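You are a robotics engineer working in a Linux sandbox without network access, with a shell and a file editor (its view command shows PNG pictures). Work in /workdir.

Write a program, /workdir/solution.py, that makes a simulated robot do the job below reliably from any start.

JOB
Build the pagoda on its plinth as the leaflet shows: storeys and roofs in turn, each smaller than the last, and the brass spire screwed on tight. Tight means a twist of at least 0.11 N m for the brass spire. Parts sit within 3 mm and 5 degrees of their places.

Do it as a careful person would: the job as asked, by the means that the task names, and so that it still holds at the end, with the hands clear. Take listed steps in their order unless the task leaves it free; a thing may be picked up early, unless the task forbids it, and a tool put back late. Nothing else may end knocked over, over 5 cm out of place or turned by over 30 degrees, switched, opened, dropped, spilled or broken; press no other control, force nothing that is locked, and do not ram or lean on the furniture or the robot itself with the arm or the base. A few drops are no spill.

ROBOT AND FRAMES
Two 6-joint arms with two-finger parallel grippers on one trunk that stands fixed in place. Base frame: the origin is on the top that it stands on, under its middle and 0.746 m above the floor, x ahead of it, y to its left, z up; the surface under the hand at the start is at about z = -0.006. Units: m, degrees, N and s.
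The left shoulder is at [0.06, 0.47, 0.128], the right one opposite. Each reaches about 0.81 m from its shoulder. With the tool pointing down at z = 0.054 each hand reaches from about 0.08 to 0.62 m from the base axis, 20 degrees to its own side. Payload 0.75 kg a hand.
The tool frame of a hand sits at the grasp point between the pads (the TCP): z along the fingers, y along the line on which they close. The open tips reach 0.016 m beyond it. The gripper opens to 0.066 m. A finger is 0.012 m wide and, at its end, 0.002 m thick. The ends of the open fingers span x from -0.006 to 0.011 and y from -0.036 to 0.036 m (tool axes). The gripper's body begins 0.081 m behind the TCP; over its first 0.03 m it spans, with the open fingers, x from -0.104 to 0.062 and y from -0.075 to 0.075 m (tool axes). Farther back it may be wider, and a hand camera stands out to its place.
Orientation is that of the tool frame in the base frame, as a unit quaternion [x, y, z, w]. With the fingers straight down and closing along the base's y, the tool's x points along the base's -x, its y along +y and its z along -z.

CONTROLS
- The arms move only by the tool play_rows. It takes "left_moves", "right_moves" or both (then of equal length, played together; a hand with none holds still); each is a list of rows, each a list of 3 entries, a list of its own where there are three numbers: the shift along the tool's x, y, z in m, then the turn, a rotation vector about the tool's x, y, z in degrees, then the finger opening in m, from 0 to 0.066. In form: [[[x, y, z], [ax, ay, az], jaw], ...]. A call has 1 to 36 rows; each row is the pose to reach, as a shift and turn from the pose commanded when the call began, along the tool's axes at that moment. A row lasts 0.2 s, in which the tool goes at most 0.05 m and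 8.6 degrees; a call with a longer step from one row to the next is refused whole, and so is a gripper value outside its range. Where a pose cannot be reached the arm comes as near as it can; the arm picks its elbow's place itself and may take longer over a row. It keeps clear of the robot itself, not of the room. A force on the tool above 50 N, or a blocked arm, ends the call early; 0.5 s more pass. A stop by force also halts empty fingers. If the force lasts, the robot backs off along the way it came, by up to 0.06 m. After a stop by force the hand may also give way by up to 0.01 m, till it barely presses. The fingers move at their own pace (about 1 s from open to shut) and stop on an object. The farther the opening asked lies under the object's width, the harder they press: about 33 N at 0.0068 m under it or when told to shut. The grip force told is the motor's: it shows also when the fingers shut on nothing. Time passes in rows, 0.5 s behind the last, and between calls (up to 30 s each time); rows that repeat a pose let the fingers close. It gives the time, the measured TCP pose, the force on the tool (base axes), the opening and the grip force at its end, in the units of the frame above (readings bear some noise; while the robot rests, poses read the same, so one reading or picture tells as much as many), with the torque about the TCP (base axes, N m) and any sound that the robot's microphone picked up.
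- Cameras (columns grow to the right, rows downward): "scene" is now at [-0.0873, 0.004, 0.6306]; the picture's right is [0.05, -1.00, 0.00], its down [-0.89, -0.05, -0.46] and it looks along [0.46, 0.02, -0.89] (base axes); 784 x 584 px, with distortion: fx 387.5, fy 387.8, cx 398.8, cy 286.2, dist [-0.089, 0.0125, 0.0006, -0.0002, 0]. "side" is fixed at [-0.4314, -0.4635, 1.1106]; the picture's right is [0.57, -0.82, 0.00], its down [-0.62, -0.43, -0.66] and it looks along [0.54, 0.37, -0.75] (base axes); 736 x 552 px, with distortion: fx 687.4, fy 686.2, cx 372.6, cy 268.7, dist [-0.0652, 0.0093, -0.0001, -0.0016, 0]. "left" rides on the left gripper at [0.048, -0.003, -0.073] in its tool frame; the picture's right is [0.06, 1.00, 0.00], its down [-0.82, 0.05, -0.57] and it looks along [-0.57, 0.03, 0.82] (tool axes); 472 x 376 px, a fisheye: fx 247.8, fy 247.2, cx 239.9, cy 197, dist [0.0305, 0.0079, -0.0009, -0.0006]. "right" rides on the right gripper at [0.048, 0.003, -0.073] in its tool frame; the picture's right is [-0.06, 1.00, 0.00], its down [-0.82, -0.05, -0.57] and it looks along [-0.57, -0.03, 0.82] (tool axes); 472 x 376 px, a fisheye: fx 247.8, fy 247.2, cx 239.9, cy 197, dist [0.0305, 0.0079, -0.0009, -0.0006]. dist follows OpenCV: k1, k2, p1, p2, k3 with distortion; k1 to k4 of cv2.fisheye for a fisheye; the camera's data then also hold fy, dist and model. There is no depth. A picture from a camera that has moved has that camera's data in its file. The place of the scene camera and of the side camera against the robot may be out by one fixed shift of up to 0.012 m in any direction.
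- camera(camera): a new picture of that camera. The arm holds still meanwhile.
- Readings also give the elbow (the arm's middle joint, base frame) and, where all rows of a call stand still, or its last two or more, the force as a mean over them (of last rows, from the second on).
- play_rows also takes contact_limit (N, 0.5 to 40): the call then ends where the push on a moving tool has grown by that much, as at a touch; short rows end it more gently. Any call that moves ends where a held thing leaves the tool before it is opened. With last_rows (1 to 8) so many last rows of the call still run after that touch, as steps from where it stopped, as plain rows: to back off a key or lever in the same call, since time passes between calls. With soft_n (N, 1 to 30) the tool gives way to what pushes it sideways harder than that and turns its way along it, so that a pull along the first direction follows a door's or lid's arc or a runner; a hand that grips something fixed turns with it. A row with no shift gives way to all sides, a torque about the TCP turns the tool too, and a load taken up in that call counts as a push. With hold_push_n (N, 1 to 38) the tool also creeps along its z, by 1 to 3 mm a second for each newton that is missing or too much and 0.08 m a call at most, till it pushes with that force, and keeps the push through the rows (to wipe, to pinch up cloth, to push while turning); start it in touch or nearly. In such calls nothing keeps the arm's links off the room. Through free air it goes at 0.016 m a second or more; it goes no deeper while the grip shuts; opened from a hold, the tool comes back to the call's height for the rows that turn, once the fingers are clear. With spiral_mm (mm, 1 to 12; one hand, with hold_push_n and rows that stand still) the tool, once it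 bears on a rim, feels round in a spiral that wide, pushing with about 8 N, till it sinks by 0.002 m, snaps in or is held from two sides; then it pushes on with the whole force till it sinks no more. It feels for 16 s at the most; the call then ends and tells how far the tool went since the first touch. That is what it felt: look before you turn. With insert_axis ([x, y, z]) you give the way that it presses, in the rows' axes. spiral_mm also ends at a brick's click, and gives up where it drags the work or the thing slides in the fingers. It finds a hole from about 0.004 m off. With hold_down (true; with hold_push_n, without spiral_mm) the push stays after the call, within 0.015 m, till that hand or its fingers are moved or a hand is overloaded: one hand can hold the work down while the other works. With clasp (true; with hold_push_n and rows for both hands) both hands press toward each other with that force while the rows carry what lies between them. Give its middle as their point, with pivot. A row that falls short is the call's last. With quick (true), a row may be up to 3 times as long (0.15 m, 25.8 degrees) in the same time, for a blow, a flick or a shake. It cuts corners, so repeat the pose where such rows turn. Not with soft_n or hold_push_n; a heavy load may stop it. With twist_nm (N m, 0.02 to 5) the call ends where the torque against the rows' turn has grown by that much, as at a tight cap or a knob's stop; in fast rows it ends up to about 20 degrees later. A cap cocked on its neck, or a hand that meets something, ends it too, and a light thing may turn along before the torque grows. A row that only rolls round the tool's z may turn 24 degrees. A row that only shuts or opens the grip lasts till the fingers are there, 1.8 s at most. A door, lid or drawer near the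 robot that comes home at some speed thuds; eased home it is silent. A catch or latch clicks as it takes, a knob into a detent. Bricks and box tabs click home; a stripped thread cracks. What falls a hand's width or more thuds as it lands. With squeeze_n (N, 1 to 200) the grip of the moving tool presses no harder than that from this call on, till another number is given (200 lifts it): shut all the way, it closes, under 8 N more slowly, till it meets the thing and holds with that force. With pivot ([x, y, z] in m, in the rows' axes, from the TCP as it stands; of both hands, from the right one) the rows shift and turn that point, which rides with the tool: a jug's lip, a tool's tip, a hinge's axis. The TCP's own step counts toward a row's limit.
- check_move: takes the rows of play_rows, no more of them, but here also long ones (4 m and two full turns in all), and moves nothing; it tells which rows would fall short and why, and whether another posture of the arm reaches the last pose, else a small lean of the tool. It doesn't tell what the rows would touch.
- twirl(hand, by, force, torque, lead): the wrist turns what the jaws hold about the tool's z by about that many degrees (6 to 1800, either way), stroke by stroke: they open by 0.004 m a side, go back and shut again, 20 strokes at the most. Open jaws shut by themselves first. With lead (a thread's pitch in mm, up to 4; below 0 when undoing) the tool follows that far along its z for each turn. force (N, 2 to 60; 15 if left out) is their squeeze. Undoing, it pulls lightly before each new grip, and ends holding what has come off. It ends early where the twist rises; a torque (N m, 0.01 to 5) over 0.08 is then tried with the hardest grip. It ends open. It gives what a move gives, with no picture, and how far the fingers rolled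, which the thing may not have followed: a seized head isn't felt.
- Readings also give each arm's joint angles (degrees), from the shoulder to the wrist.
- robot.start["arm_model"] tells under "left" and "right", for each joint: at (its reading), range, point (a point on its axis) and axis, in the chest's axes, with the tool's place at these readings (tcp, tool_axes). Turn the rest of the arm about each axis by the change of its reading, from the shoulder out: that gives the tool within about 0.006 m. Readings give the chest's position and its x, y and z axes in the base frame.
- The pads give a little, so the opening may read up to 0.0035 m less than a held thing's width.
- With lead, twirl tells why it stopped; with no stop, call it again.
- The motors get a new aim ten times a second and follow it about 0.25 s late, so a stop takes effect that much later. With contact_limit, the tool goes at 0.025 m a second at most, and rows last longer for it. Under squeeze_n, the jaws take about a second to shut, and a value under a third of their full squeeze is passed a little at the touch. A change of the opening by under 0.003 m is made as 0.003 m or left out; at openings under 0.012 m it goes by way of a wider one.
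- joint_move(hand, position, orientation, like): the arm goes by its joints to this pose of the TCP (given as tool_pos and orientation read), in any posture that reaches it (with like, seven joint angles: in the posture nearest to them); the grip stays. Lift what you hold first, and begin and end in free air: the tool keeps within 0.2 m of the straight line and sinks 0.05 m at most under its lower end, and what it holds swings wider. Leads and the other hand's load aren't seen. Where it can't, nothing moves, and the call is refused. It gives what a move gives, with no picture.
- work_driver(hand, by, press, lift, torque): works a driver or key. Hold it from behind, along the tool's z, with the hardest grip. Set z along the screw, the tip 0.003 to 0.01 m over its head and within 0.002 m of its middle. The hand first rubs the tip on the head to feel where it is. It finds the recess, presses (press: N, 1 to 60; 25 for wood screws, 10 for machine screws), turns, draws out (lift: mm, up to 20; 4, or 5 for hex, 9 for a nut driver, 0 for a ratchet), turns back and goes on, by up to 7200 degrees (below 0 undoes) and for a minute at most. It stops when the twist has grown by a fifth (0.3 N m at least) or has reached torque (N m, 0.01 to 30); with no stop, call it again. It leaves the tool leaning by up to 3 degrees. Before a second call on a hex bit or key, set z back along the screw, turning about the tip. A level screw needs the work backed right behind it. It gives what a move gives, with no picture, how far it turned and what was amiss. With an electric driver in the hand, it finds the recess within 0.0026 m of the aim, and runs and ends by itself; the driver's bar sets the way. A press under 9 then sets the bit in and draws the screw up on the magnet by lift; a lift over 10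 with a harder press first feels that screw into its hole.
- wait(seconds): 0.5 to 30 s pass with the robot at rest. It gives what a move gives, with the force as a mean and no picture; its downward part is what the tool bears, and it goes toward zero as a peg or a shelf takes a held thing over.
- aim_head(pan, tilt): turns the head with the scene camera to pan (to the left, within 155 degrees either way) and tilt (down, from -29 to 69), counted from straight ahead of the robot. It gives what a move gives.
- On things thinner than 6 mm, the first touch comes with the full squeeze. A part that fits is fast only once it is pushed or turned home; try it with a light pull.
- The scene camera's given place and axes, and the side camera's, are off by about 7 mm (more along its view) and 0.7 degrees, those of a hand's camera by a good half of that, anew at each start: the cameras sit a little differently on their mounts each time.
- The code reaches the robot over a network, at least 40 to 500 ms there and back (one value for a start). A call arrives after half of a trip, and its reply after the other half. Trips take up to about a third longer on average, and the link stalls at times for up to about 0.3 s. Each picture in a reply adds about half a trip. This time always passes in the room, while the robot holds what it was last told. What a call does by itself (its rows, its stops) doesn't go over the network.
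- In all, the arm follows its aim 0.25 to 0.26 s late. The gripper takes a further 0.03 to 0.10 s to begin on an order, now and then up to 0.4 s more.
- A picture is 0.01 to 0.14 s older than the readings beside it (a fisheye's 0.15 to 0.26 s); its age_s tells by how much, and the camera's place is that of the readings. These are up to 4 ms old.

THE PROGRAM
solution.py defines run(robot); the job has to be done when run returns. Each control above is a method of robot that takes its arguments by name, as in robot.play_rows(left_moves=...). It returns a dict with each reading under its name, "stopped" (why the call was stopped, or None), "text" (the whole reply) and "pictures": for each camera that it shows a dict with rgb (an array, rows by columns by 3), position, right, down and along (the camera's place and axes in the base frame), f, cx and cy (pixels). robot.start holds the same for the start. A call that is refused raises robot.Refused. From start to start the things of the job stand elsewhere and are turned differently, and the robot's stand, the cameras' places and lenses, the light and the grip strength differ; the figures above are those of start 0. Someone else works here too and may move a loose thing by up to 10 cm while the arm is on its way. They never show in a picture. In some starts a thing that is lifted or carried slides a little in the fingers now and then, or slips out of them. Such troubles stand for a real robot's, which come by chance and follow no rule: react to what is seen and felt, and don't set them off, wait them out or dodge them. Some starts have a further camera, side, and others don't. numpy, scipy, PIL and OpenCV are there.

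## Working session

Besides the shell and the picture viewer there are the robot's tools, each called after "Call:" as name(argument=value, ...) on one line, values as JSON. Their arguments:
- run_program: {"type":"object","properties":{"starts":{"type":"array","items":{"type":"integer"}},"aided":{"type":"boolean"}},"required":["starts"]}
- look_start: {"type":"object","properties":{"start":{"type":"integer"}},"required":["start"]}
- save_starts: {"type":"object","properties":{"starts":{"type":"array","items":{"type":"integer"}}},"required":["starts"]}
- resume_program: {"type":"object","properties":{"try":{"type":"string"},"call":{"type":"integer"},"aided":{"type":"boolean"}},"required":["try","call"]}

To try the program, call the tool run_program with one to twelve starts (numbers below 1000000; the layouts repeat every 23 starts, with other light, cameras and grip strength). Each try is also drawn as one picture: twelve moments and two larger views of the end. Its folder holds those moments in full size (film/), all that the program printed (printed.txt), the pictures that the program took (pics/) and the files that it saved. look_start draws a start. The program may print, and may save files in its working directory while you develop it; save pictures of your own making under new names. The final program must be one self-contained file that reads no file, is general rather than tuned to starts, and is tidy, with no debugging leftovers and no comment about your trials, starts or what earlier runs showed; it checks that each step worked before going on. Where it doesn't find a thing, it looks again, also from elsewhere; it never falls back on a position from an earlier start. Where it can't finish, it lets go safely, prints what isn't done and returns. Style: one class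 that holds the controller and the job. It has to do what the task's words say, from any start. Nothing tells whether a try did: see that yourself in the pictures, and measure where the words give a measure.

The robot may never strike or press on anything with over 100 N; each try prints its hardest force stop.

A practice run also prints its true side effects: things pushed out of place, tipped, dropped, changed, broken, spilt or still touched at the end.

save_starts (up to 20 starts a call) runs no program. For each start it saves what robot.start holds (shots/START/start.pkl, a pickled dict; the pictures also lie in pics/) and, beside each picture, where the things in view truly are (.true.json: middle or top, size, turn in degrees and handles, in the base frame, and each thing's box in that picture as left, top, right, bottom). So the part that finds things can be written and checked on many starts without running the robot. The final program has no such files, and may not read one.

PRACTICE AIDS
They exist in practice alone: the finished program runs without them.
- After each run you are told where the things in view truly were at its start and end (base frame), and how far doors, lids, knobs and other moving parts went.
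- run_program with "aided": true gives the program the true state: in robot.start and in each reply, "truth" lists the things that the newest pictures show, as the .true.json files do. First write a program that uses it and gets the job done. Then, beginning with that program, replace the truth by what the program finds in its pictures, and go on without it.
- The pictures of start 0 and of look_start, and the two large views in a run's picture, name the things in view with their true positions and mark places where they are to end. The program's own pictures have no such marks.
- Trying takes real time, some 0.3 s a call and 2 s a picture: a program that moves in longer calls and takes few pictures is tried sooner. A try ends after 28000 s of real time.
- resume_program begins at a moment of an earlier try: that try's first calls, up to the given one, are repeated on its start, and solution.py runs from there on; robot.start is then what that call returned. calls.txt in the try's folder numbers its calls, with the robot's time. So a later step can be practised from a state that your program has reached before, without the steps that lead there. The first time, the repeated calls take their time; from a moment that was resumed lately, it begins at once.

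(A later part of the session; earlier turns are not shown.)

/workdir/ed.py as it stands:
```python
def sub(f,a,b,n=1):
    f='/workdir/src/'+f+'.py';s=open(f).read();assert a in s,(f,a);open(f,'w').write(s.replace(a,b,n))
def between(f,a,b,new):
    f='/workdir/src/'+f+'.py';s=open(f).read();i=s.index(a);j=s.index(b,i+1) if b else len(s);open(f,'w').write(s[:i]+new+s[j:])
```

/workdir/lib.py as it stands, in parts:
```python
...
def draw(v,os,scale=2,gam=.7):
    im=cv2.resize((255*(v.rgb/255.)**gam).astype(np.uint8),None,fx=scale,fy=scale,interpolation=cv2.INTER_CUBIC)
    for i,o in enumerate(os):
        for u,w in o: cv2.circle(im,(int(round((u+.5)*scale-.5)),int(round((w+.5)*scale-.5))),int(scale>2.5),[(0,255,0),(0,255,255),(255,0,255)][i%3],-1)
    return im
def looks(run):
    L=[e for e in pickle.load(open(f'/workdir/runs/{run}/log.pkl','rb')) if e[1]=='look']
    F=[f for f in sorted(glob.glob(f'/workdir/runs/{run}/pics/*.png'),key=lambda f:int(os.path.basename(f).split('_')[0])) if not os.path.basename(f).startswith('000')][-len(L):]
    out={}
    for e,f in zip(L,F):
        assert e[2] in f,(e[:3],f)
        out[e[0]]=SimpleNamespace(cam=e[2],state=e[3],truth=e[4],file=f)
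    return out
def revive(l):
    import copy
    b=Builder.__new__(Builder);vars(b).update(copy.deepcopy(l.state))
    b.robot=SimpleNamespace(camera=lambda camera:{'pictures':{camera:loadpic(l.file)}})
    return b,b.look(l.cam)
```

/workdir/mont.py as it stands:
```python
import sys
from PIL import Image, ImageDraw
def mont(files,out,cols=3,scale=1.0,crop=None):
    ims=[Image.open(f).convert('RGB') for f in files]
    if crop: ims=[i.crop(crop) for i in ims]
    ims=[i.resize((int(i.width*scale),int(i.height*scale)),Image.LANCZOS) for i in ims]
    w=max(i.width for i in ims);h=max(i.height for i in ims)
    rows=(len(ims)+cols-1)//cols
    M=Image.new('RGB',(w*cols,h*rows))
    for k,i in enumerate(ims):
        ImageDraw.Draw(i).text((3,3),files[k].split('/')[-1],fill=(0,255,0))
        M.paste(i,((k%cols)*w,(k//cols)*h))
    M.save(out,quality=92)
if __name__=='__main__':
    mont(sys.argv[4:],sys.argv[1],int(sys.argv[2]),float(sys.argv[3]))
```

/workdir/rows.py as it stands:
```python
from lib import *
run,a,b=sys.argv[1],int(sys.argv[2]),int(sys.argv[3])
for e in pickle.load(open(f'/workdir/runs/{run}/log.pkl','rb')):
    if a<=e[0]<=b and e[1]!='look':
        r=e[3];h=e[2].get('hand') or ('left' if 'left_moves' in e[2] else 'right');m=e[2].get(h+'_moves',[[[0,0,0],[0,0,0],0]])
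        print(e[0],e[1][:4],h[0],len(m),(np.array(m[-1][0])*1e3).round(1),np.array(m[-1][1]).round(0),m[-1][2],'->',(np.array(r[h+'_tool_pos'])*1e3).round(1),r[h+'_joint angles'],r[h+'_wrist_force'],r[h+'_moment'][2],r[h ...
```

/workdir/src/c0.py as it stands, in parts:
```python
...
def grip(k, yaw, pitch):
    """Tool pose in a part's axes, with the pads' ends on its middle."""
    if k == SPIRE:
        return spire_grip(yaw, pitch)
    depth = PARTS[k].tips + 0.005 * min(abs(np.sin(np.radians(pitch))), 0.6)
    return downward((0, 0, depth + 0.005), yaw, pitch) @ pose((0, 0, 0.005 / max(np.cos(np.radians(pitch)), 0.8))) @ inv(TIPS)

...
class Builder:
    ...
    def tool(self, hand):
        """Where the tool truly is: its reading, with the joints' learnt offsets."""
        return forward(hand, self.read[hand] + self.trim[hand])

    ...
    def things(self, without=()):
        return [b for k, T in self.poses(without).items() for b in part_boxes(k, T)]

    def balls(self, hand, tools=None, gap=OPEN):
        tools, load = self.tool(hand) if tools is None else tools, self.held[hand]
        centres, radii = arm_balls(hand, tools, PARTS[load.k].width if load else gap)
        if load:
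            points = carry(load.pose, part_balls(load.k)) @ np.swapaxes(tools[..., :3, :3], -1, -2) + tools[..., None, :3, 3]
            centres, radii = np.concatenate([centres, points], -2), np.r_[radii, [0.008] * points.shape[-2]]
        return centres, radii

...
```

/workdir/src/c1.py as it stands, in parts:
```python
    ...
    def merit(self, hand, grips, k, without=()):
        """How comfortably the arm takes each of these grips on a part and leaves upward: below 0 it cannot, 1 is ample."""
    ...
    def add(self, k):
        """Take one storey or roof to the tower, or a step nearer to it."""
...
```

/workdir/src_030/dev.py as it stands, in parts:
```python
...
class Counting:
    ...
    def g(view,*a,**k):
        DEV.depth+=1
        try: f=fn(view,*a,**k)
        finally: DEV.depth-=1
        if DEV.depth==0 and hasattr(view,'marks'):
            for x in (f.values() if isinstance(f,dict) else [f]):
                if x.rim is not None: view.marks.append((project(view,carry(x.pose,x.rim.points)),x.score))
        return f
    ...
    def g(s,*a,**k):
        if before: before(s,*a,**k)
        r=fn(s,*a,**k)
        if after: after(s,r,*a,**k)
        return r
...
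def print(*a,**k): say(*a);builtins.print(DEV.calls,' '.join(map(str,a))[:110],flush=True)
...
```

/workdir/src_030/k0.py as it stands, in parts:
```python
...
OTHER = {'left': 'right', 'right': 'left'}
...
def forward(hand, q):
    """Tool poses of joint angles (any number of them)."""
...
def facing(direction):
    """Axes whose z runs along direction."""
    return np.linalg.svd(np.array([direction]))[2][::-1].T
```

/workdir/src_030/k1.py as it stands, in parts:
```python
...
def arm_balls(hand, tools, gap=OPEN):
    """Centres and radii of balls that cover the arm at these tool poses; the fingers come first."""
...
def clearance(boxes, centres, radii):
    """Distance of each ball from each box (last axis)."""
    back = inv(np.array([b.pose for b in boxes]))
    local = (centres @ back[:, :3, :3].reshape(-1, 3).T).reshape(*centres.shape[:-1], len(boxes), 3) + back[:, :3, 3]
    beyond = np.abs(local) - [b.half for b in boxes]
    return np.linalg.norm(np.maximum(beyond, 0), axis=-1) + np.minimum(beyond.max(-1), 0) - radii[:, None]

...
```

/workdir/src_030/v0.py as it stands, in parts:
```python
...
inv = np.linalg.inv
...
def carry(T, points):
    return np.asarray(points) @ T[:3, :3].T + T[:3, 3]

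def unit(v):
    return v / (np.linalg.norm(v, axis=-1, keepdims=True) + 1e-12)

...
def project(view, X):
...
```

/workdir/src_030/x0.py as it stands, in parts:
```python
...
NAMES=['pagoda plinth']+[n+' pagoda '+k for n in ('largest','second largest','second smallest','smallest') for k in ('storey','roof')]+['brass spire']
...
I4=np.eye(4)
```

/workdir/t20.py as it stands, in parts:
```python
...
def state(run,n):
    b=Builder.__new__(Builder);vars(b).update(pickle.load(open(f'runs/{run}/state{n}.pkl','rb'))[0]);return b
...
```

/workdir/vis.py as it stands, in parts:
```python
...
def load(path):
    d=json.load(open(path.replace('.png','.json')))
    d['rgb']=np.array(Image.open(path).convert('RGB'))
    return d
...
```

```bash
cd /workdir && cat > t33.py <<'E'
from lib import *
run=sys.argv[1];a,b=int(sys.argv[2]),int(sys.argv[3]);ks=eval(sys.argv[4])
for e in pickle.load(open(f'/workdir/runs/{run}/log.pkl','rb')):
    if e[1]=='look' and a<=e[0]<=b:
        print(e[0],e[2],[(e[4][NAMES[k]]['centre'],e[4][NAMES[k]]['yaw'],e[4][NAMES[k]]['tilt']) for k in ks])
E
python3 t33.py 035_start150 440 475 '[5,8]'; python3 rows.py 035_start150 450 458 | cut -c1-250; grep '!' runs/035_start150/log.txt; python3 mont.py pics/m.png 2 0.8 runs/035_start150/v455r.jpg runs/035_start150/v457r.jpg runs/035_start139/v139l.jpg runs/035_start139/v144l.jpg
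```

```text
444 scene [([0.24, -0.105, 0.014], -105.0, 90), ([0.277, -0.188, 0.01], -84.0, 136)]
446 right [([0.24, -0.105, 0.014], -105.0, 90), ([0.277, -0.188, 0.01], -84.0, 136)]
450 right [([0.24, -0.105, 0.014], -105.0, 90), ([0.277, -0.188, 0.01], -84.0, 136)]
455 right [([0.24, -0.105, 0.014], -105.0, 90), ([0.277, -0.188, 0.01], -84.0, 136)]
457 right [([0.24, -0.105, 0.014], -105.0, 90), ([0.277, -0.188, 0.01], -84.0, 136)]
461 right [([0.24, -0.105, 0.014], -105.0, 90), ([0.277, -0.188, 0.01], -84.0, 136)]
472 scene [([0.24, -0.105, 0.014], -105.0, 90), ([0.277, -0.188, 0.01], -84.0, 136)]
474 right [([0.24, -0.105, 0.014], -105.0, 90), ([0.277, -0.188, 0.01], -84.0, 136)]
451 play r 3 [0. 0. 0.] [ 0. -0. -0.] 0.040999999999999995 -> [ 399.8 -223.1   27.7] [36.0, 19.1, 0.0, 104.2, 0.1, 52.5, 2.1] [0.3, 0.1, 0.9] 0.02 0.041 
452 play r 5 [ 5.6 -0.2 21.9] [0. 0. 0.] 0.040999999999999995 -> [ 396.9 -225.4    9.5] [36.0, 20.8, 0.0, 105.6, 0.1, 49.9, 2.2] [-1.9, -0.9, 11.7] -0.01 0.0409 
453 play r 3 [ 0. -0. -0.] [-0. -0. -0.] 0.0 -> [ 397.2 -225.5    9.6] [36.0, 20.7, 0.0, 105.8, 0.0, 49.6, 2.2] [-0.9, -2.0, 10.5] 0.04 0.0215 
454 play r 5 [ -8.3   0.3 -40.6] [-0. -2.  0.] 0.0 -> [ 395.4 -226.8   32.9] [36.0, 18.3, 0.0, 104.3, -0.1, 54.3, 2.2] [-0.2, 0.4, -3.3] 0.02 0.0214 
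456 play r 19 [  25.9  279.  -262.3] [ -4.   1. -37.] 0.0 -> [204.9 -19.4 300.9] [72.0, 27.8, 0.0, 35.6, 0.5, 113.0, 1.9] [-3.2, -6.4, -4.7] -0.01 0.0214 
458 join r 1 [0. 0. 0.] [0 0 0] 0 -> [204.2 -22.7 306.7] [72.0, 27.0, 0.0, 35.6, 0.4, 113.4, 1.9] [2.0, 4.4, 2.2] 0.05 0.0214 
135    ! play_rows stopped in row 20 (right hand): the held thing left the tool; the comm None
279    ! play_rows stopped in row 7 (left hand): the held thing left the tool; the comman None
```

View /workdir/pics/m.png

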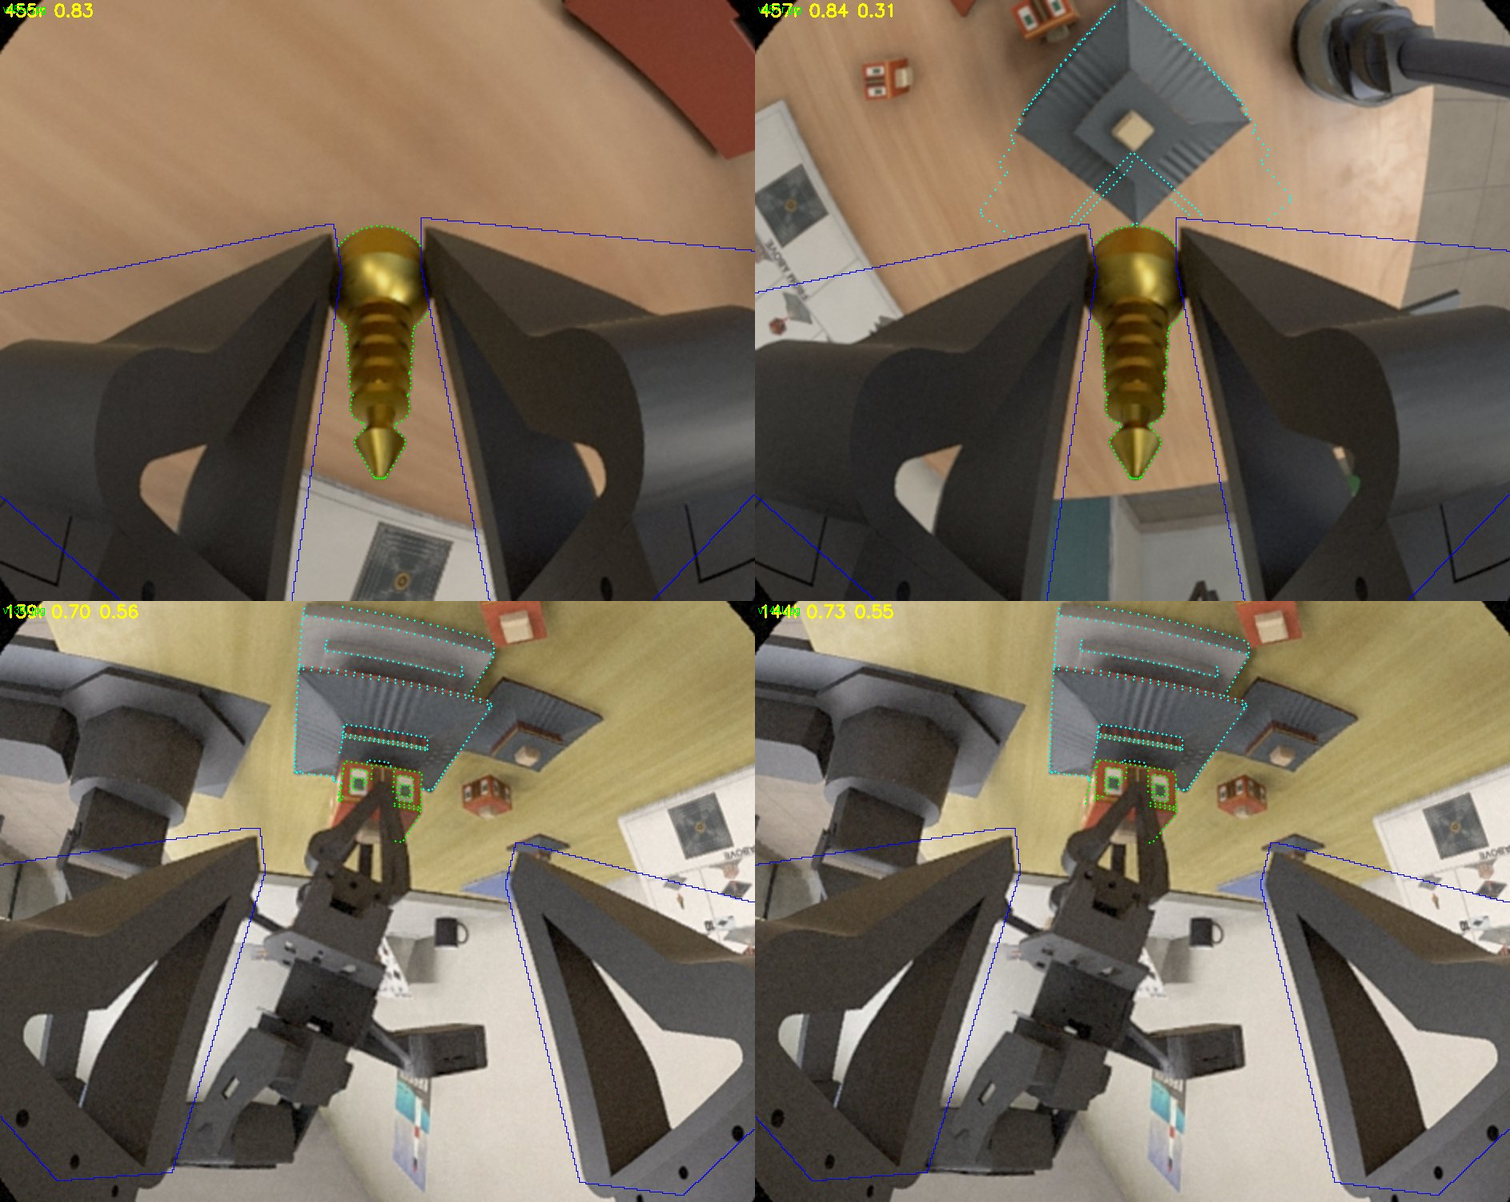

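```bash
cd /workdir && python3 t33.py 035_start150 400 444 '[5,8]'; python3 rows.py 035_start150 408 421 | cut -c1-250; sed -n '/^3[89][0-9] /p;/^4[01][0-9] /p' runs/035_start150/log.txt | cut -c1-200
```

```text
402 left [([0.206, -0.016, 0.16], 116.0, 0), ([0.205, -0.016, 0.261], 116.0, 0)]
410 left [([0.204, -0.017, 0.16], 116.0, 0), ([0.203, -0.018, 0.246], 116.0, 1)]
413 left [([0.205, -0.016, 0.16], 116.0, 0), ([0.204, -0.017, 0.246], 116.0, 0)]
416 scene [([0.205, -0.016, 0.16], 116.0, 0), ([0.204, -0.017, 0.246], 116.0, 0)]
419 right [([0.205, -0.016, 0.16], 116.0, 0), ([0.204, -0.017, 0.246], 116.0, 0)]
424 right [([0.213, -0.027, 0.169], 118.0, 44), ([0.242, -0.08, 0.231], 109.0, 44)]
427 right [([0.212, -0.027, 0.169], 120.0, 39), ([0.239, -0.074, 0.236], 111.0, 39)]
432 right [([0.212, -0.025, 0.169], 119.0, 36), ([0.236, -0.069, 0.241], 113.0, 31)]
434 right [([0.24, -0.105, 0.014], -105.0, 90), ([0.281, -0.194, 0.01], -94.0, 136)]
444 scene [([0.24, -0.105, 0.014], -105.0, 90), ([0.277, -0.188, 0.01], -84.0, 136)]
408 play r 5 [ 0.5 -0.7  2.8] [ 0. -0.  0.] 0.0 -> [205.3 -21.7 262.1] [65.7, 13.7, 0.0, 67.8, 15.2, 85.9, -48.1] [1.9, 2.8, 8.0] -0.04 0.027 
409 play r 6 [-0.  0. -0.] [ 0.  0. -0.] 0.0 -> [204.5 -22.5 261.9] [65.7, 13.2, 0.0, 68.5, 15.3, 85.3, -48.3] [1.6, -1.4, 5.0] -0.05 0.027 
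411 play r 3 [-0.  0. -0.] [ 0.  0. -0.] 0.049 -> [204.7 -22.7 261.8] [65.7, 13.2, 0.0, 68.5, 15.2, 85.4, -48.3] [0.0, -2.3, -1.0] 0.03 0.049 
412 play r 5 [-12.    0.1 -32.8] [0. 0. 0.] 0.049 -> [204.2 -23.6 293.3] [65.7, 14.9, 0.0, 59.8, 15.2, 92.6, -46.2] [-2.2, -5.4, -2.8] 0.01 0.049 
414 play r 17 [ 426.1   98.8 -136. ] [ 21.  13. 115.] 0.066 -> [ 299.8 -468.5  275.7] [0.3, -21.1, 0.0, 102.3, 0.1, 100.0, 1.6] [2.0, 0.4, 1.6] 0.08 0.066 
415 play l 19 [ 145.   322.1 -233.3] [-35.  55. -54.] 0.066 -> [305.3 468.3 275.1] [1.2, -22.1, 0.0, 103.2, -1.0, 97.1, -1.3] [-2.7, -0.7, -1.9] 0.03 0.0658 
417 play r 20 [-31.7 272.2 207.2] [  44.    3. -123.] 0.066 -> [ 336.6 -199.8   70.6] [61.7, 14.3, 0.0, 110.4, -39.7, 64.9, -43.3] [-0.3, 0.2, 0.8] -0.07 0.066 
418 play r 1 [0. 0. 0.] [-0. -0.  0.] 0.066 -> [ 336.6 -200.5   69.1] [61.7, 14.3, 0.0, 110.7, -39.9, 64.6, -43.3] [0.7, 0.5, 1.4] -0.05 0.066 
420 play r 9 [-28.9  28.8  37.6] [-13.   6.  19.] 0.066 -> [ 321.7 -205.7   20.5] [61.4, 25.2, 0.0, 104.6, -33.0, 72.2, -24.9] [-0.5, -0.9, 5.1] 0.23 0.066 
421 play r 6 [ 3.2 -1.7  1.5] [-0.  0.  0.] 0.066 -> [ 321.6 -210.4   18.3] [61.2, 25.4, 0.0, 105.0, -33.2, 72.4, -24.8] [-1.2, 0.5, 0.7] 0.02 0.066 
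382  offset 0.58 0.70 [ 0.2  1.5 14.   0.5 -0.1 -0.2] true [ 0.   2.2 14.  -1. ] tilt 0 [2.1, 5.6, 1.9]
384  offset 0.58 0.69 [ 0.3  0.3 14.6 -0.1 -0.1 -0.6] true [-0.4  1.3 15.  -1. ] tilt 0 [2.3, 6.0, 0.6]
388  lower None [0.8, 3.8, 7.8]
389  offset 0.60 0.64 [-3.  -0.4  9.9  0.9 -0.5  0.2] true [-3.1  0.5  9.  -0. ] tilt 1 [0.8, 3.8, 7.8]
392  offset 0.57 0.66 [-4.7 -2.9 22.6 -0.   0.3  0.3] true [-4.9 -0.9 22.  -0. ] tilt 0 [-1.5, -4.6, -2.8]
399  offset 0.58 0.65 [-0.4  0.2 14.9  0.4  0.1  0.3] true [-0.4  1.3 14.  -1. ] tilt 1 [3.0, 6.7, 2.0]
402  offset 0.60 0.66 [-0.4 -1.1 14.1  0.2 -0.1 -0.6] true [ 0.  0. 14. -1.] tilt 0 [3.1, 5.8, 1.0]
409  lower None [1.6, -1.4, 5.0]
410  offset 0.61 0.61 [-1.2 -0.5  0.1  0.7 -0.3 -0.3] true [-0.4 -0.9 -1.  -0. ] tilt 1 [1.6, -1.4, 5.0]
413  placed true [-0.4 -0.9  0.  -0. ] tilt 0
416 survey [0, 9] [206. -15.  -6.] [0.205, -0.016, 0.014] -65.0
416 stance ('right', 0.035) (np.float64(72.24577384474078), 5, 90)
416 pick right 9 348 68 0.70 [ 62.  21. 112. -44.  58. -39.] at [ 0.35 -0.21  0.01] [-0.98 -0.   -0.21] t 741.5
419  locate right 9 moved 26.1 0.30 0.63 trim [ 0.5 -0.4 -0.2 -0.2 -0.4 -1.6]
```

```bash
cd /workdir && cat lib.py | head -50; cat > t34.py <<'E'
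from lib import *
L=looks('035_start150')
b,v=revive(L[424]);b0,_=revive(L[419])
h='right'
for name,T in [('419',b0.tool(h)),('mid',forward(h,(b0.read[h]+b.read[h])/2+b.trim[h])),('424',b.tool(h)),('goal',b.places[9]@grip(9,348,68)),('goal0',b0.places[9]@grip(9,348,68))]:
    c,r=b.balls(h,T);g=clearance(b.things([9]),c,r)
    i,j=np.unravel_index(g.argmin(),g.shape);print(name,g.min().round(4),i,j//3,c[i].round(3),r[i],b.merit(h,[T],9))
E
python3 t34.py; ls runs/035_start150/film
```

```text
import os
os.environ['OPENBLAS_NUM_THREADS']='1'
for _f in ['v0','v1','v2','v3','k0','k1','CLASS','x0']:
    exec(compile(''.join(open(f).read() for f in sorted(__import__('glob').glob('/workdir/src/'+('c?' if _f=='CLASS' else _f)+'.py'))),_f,'exec'))
import glob,json,sys,time
from PIL import Image
def truth(s):
    th={}
    for f in glob.glob(f'/workdir/shots/{s}/pics/*.true.json'):
        for t in json.load(open(f))['things']: th[t['name']]=t
    return th
def startof(s): return pickle.load(open(f'/workdir/shots/{s}/start.pkl','rb'))
def loadpic(path):
    d=json.load(open(path.replace('.png','.json')));d['rgb']=np.array(Image.open(path).convert('RGB'));return d
def draw(v,os,scale=2,gam=.7):
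    im=cv2.resize((255*(v.rgb/255.)**gam).astype(np.uint8),None,fx=scale,fy=scale,interpolation=cv2.INTER_CUBIC)
    for i,o in enumerate(os):
        for u,w in o: cv2.circle(im,(int(round((u+.5)*scale-.5)),int(round((w+.5)*scale-.5))),int(scale>2.5),[(0,255,0),(0,255,255),(255,0,255)][i%3],-1)
    return im
def looks(run):
    L=[e for e in pickle.load(open(f'/workdir/runs/{run}/log.pkl','rb')) if e[1]=='look']
    F=[f for f in sorted(glob.glob(f'/workdir/runs/{run}/pics/*.png'),key=lambda f:int(os.path.basename(f).split('_')[0])) if not os.path.basename(f).startswith('000')][-len(L):]
    out={}
    for e,f in zip(L,F):
        assert e[2] in f,(e[:3],f)
        out[e[0]]=SimpleNamespace(cam=e[2],state=e[3],truth=e[4],file=f)
    return out
def revive(l):
    import copy
    b=Builder.__new__(Builder);vars(b).update(copy.deepcopy(l.state))
    b.robot=SimpleNamespace(camera=lambda camera:{'pictures':{camera:loadpic(l.file)}})
    return b,b.look(l.cam)
419 0.0246 12 4 [ 0.25 -0.11  0.11] 0.027 [0.95]
mid 0.0188 12 2 [ 0.26 -0.1   0.09] 0.027 [0.78]
424 0.0121 12 2 [ 0.28 -0.09  0.06] 0.027 [0.55]
goal 0.0153 12 2 [ 0.28 -0.09  0.04] 0.027 [0.66]
goal0 0.019 12 2 [ 0.25 -0.11  0.05] 0.027 [0.78]
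00_0s.png
01_67s.png
02_140s.png
03_241s.png
04_460s.png
05_509s.png
06_742s.png
07_904s.png
08_1062s.png
09_1230s.png
10_1389s.png
11_1554s.png
```

```bash
cd /workdir && cat > t35.py <<'E'
from lib import *
ims=[]
for run,n in [('035_start139',139),('035_start150',402),('035_start150',28),('035_start139',30)]:
    L=looks(run);n=min((m for m in L if m>=n and L[m].cam!='scene' and L[m].state['held'][OTHER[L[m].cam]]))
    b,v=revive(L[n]);h=OTHER[L[n].cam];ld=b.held[h]
    T=getattr(ld,'bias',I4)@b.tool(h)
    im=draw(v,[],2)
    for c,r in zip(*arm_balls(h,T,b.gap[h])):
        X=carry(inv(v.pose),c)
        if X[2]>0: cv2.circle(im,(project(v,X)*2).astype(int).tolist(),int(2*v.focal[0]*np.arcsin(min(1,r/np.linalg.norm(X)))),(0,255,0),1)
    ims.append(im[150:])
Image.fromarray(np.vstack([np.hstack(ims[:2]),np.hstack(ims[2:])])).save('pics/m.png')
E
python3 t35.py
```

```text
(no output)
```

View /workdir/pics/m.png

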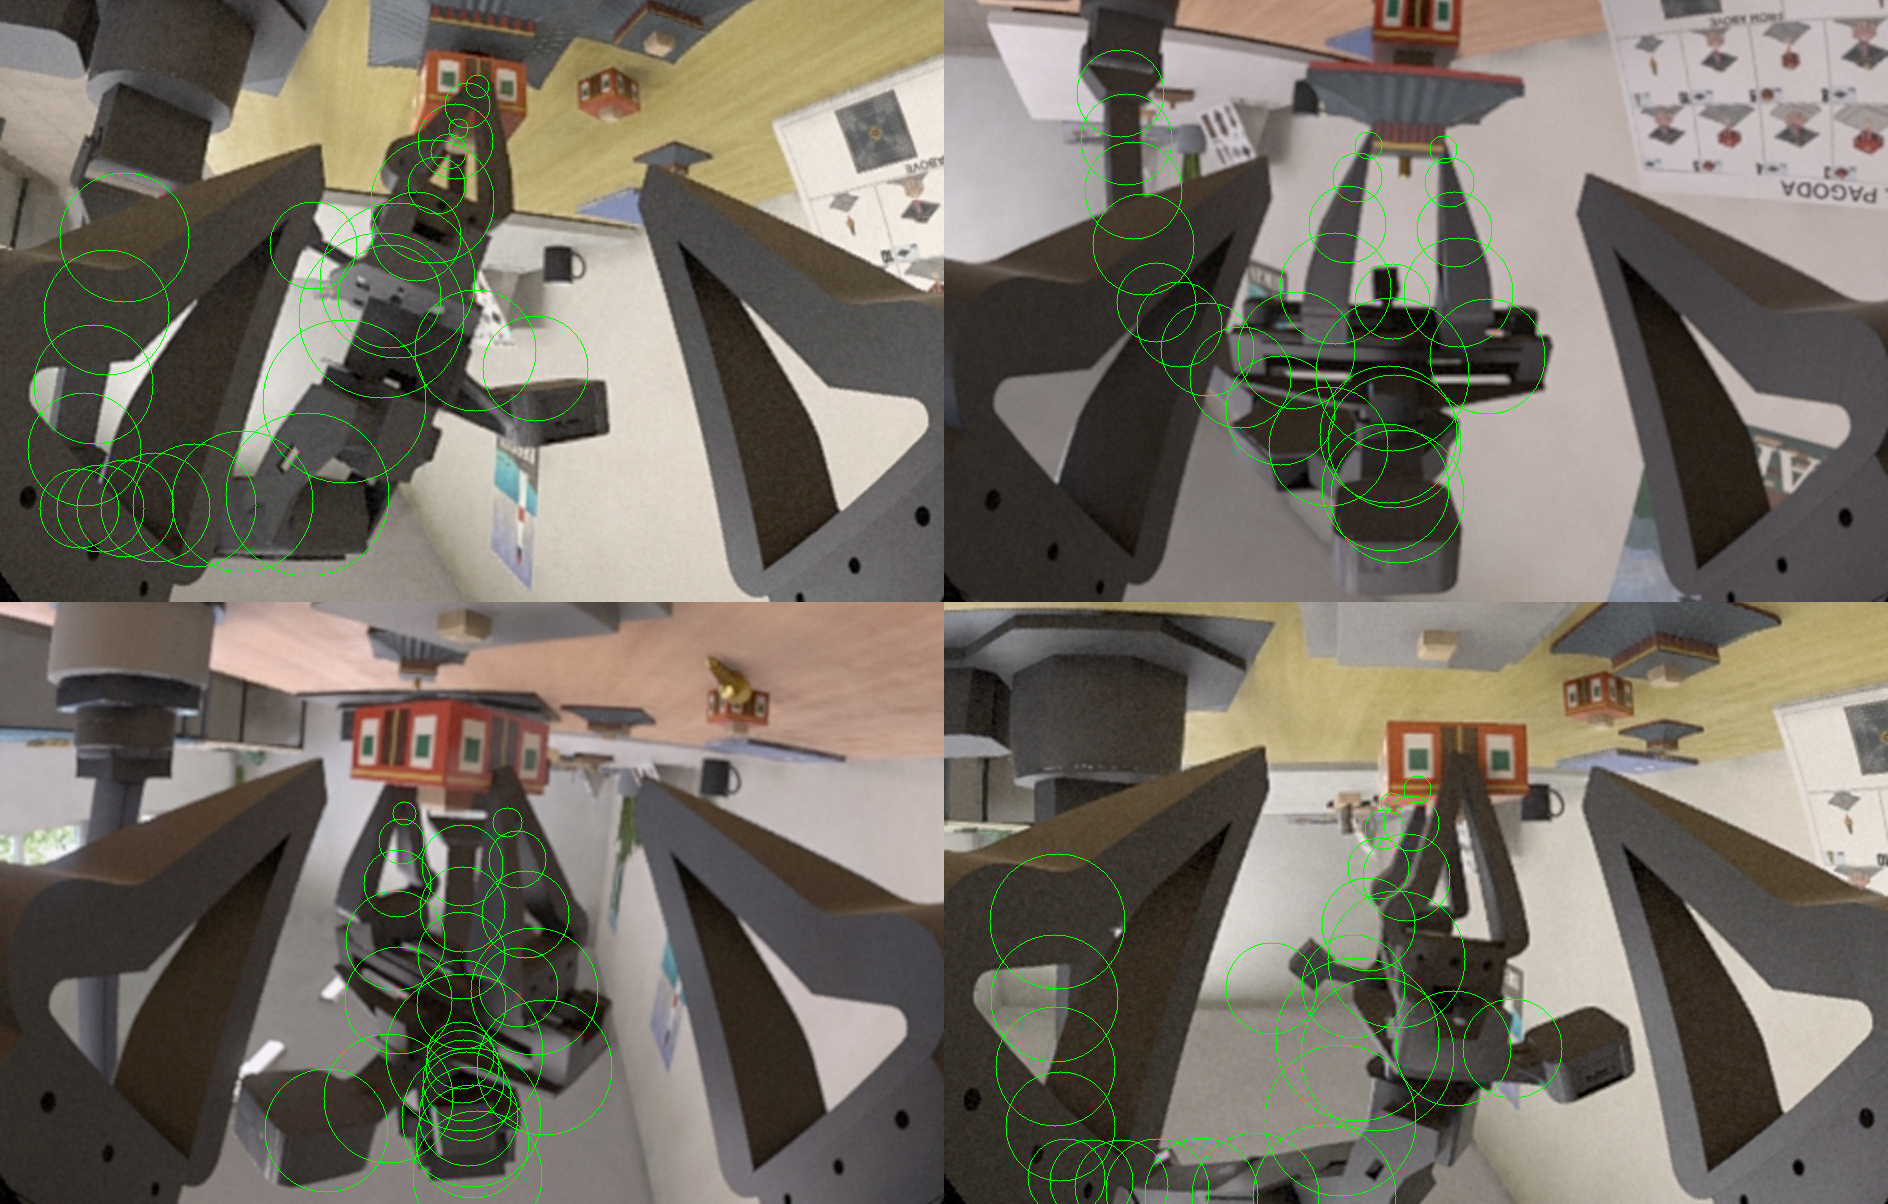

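```bash
cd /workdir && python3 - <<'E'
from ed import *
between('k1','HAND_BALLS =','FINGER_BALLS =','''HAND_BALLS = np.array([(0, 0, -105, 42), (2, 52, -96, 35), (2, -52, -96, 35), (-45, 0, -132, 27), (-86, 0, -119, 34),
                       (44, 0, -85, 22), (0, 0, -150, 40), (0, 0, -200, 45)]) / 1000
''')
E
cat > t35.py <<'E'
from lib import *
ims=[];C=[]
for d in sorted(glob.glob('runs/035_*')):
    L=looks(d[5:]);ns=sorted(L)
    for n,m in zip(ns,ns[1:]):
        l=L[n]
        if l.cam=='scene' or L[m].cam!=l.cam: continue
        h=OTHER[l.cam];s=l.state;ld=L[m].state['held'][h]
        if not(ld and s['held'][h]) or m==n+1: continue
        T=ld.bias@forward(h,s['read'][h]+s['trim'][h]);P=forward(l.cam,s['read'][l.cam]+s['trim'][l.cam])@s['mount'][l.cam]
        C.append((d,(inv(T)@P)[:3,3],l,h,T))
used=set()
for want in [(0,.2,-.1),(0,-.2,-.1),(-.2,0,-.1),(-.14,.14,-.1),(.14,.14,-.1),(0,.2,-.05)]:
    d,_,l,h,T=min((c for c in C if c[0] not in used),key=lambda c:np.linalg.norm(c[1]-want));used.add(d)
    b,v=revive(l);im=draw(v,[],1.4)
    for c,r in list(zip(*arm_balls(h,T,b.gap[h])))[8:18]:
        X=carry(inv(v.pose),c);F=facing(X);a=np.linspace(0,6.3,60);t=np.tan(np.arcsin(min(.9,r/np.linalg.norm(X))))
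        P=project(v,unit(X)+t*(np.outer(np.cos(a),F[:,0])+np.outer(np.sin(a),F[:,1])))
        cv2.polylines(im,[(P*1.4).astype(np.int32)],True,(0,255,0),1)
    ims.append(im[130:])
Image.fromarray(np.vstack([np.hstack(ims[:3]),np.hstack(ims[3:])])).save('pics/m.png')
E
python3 t35.py
```

```text
(no output)
```

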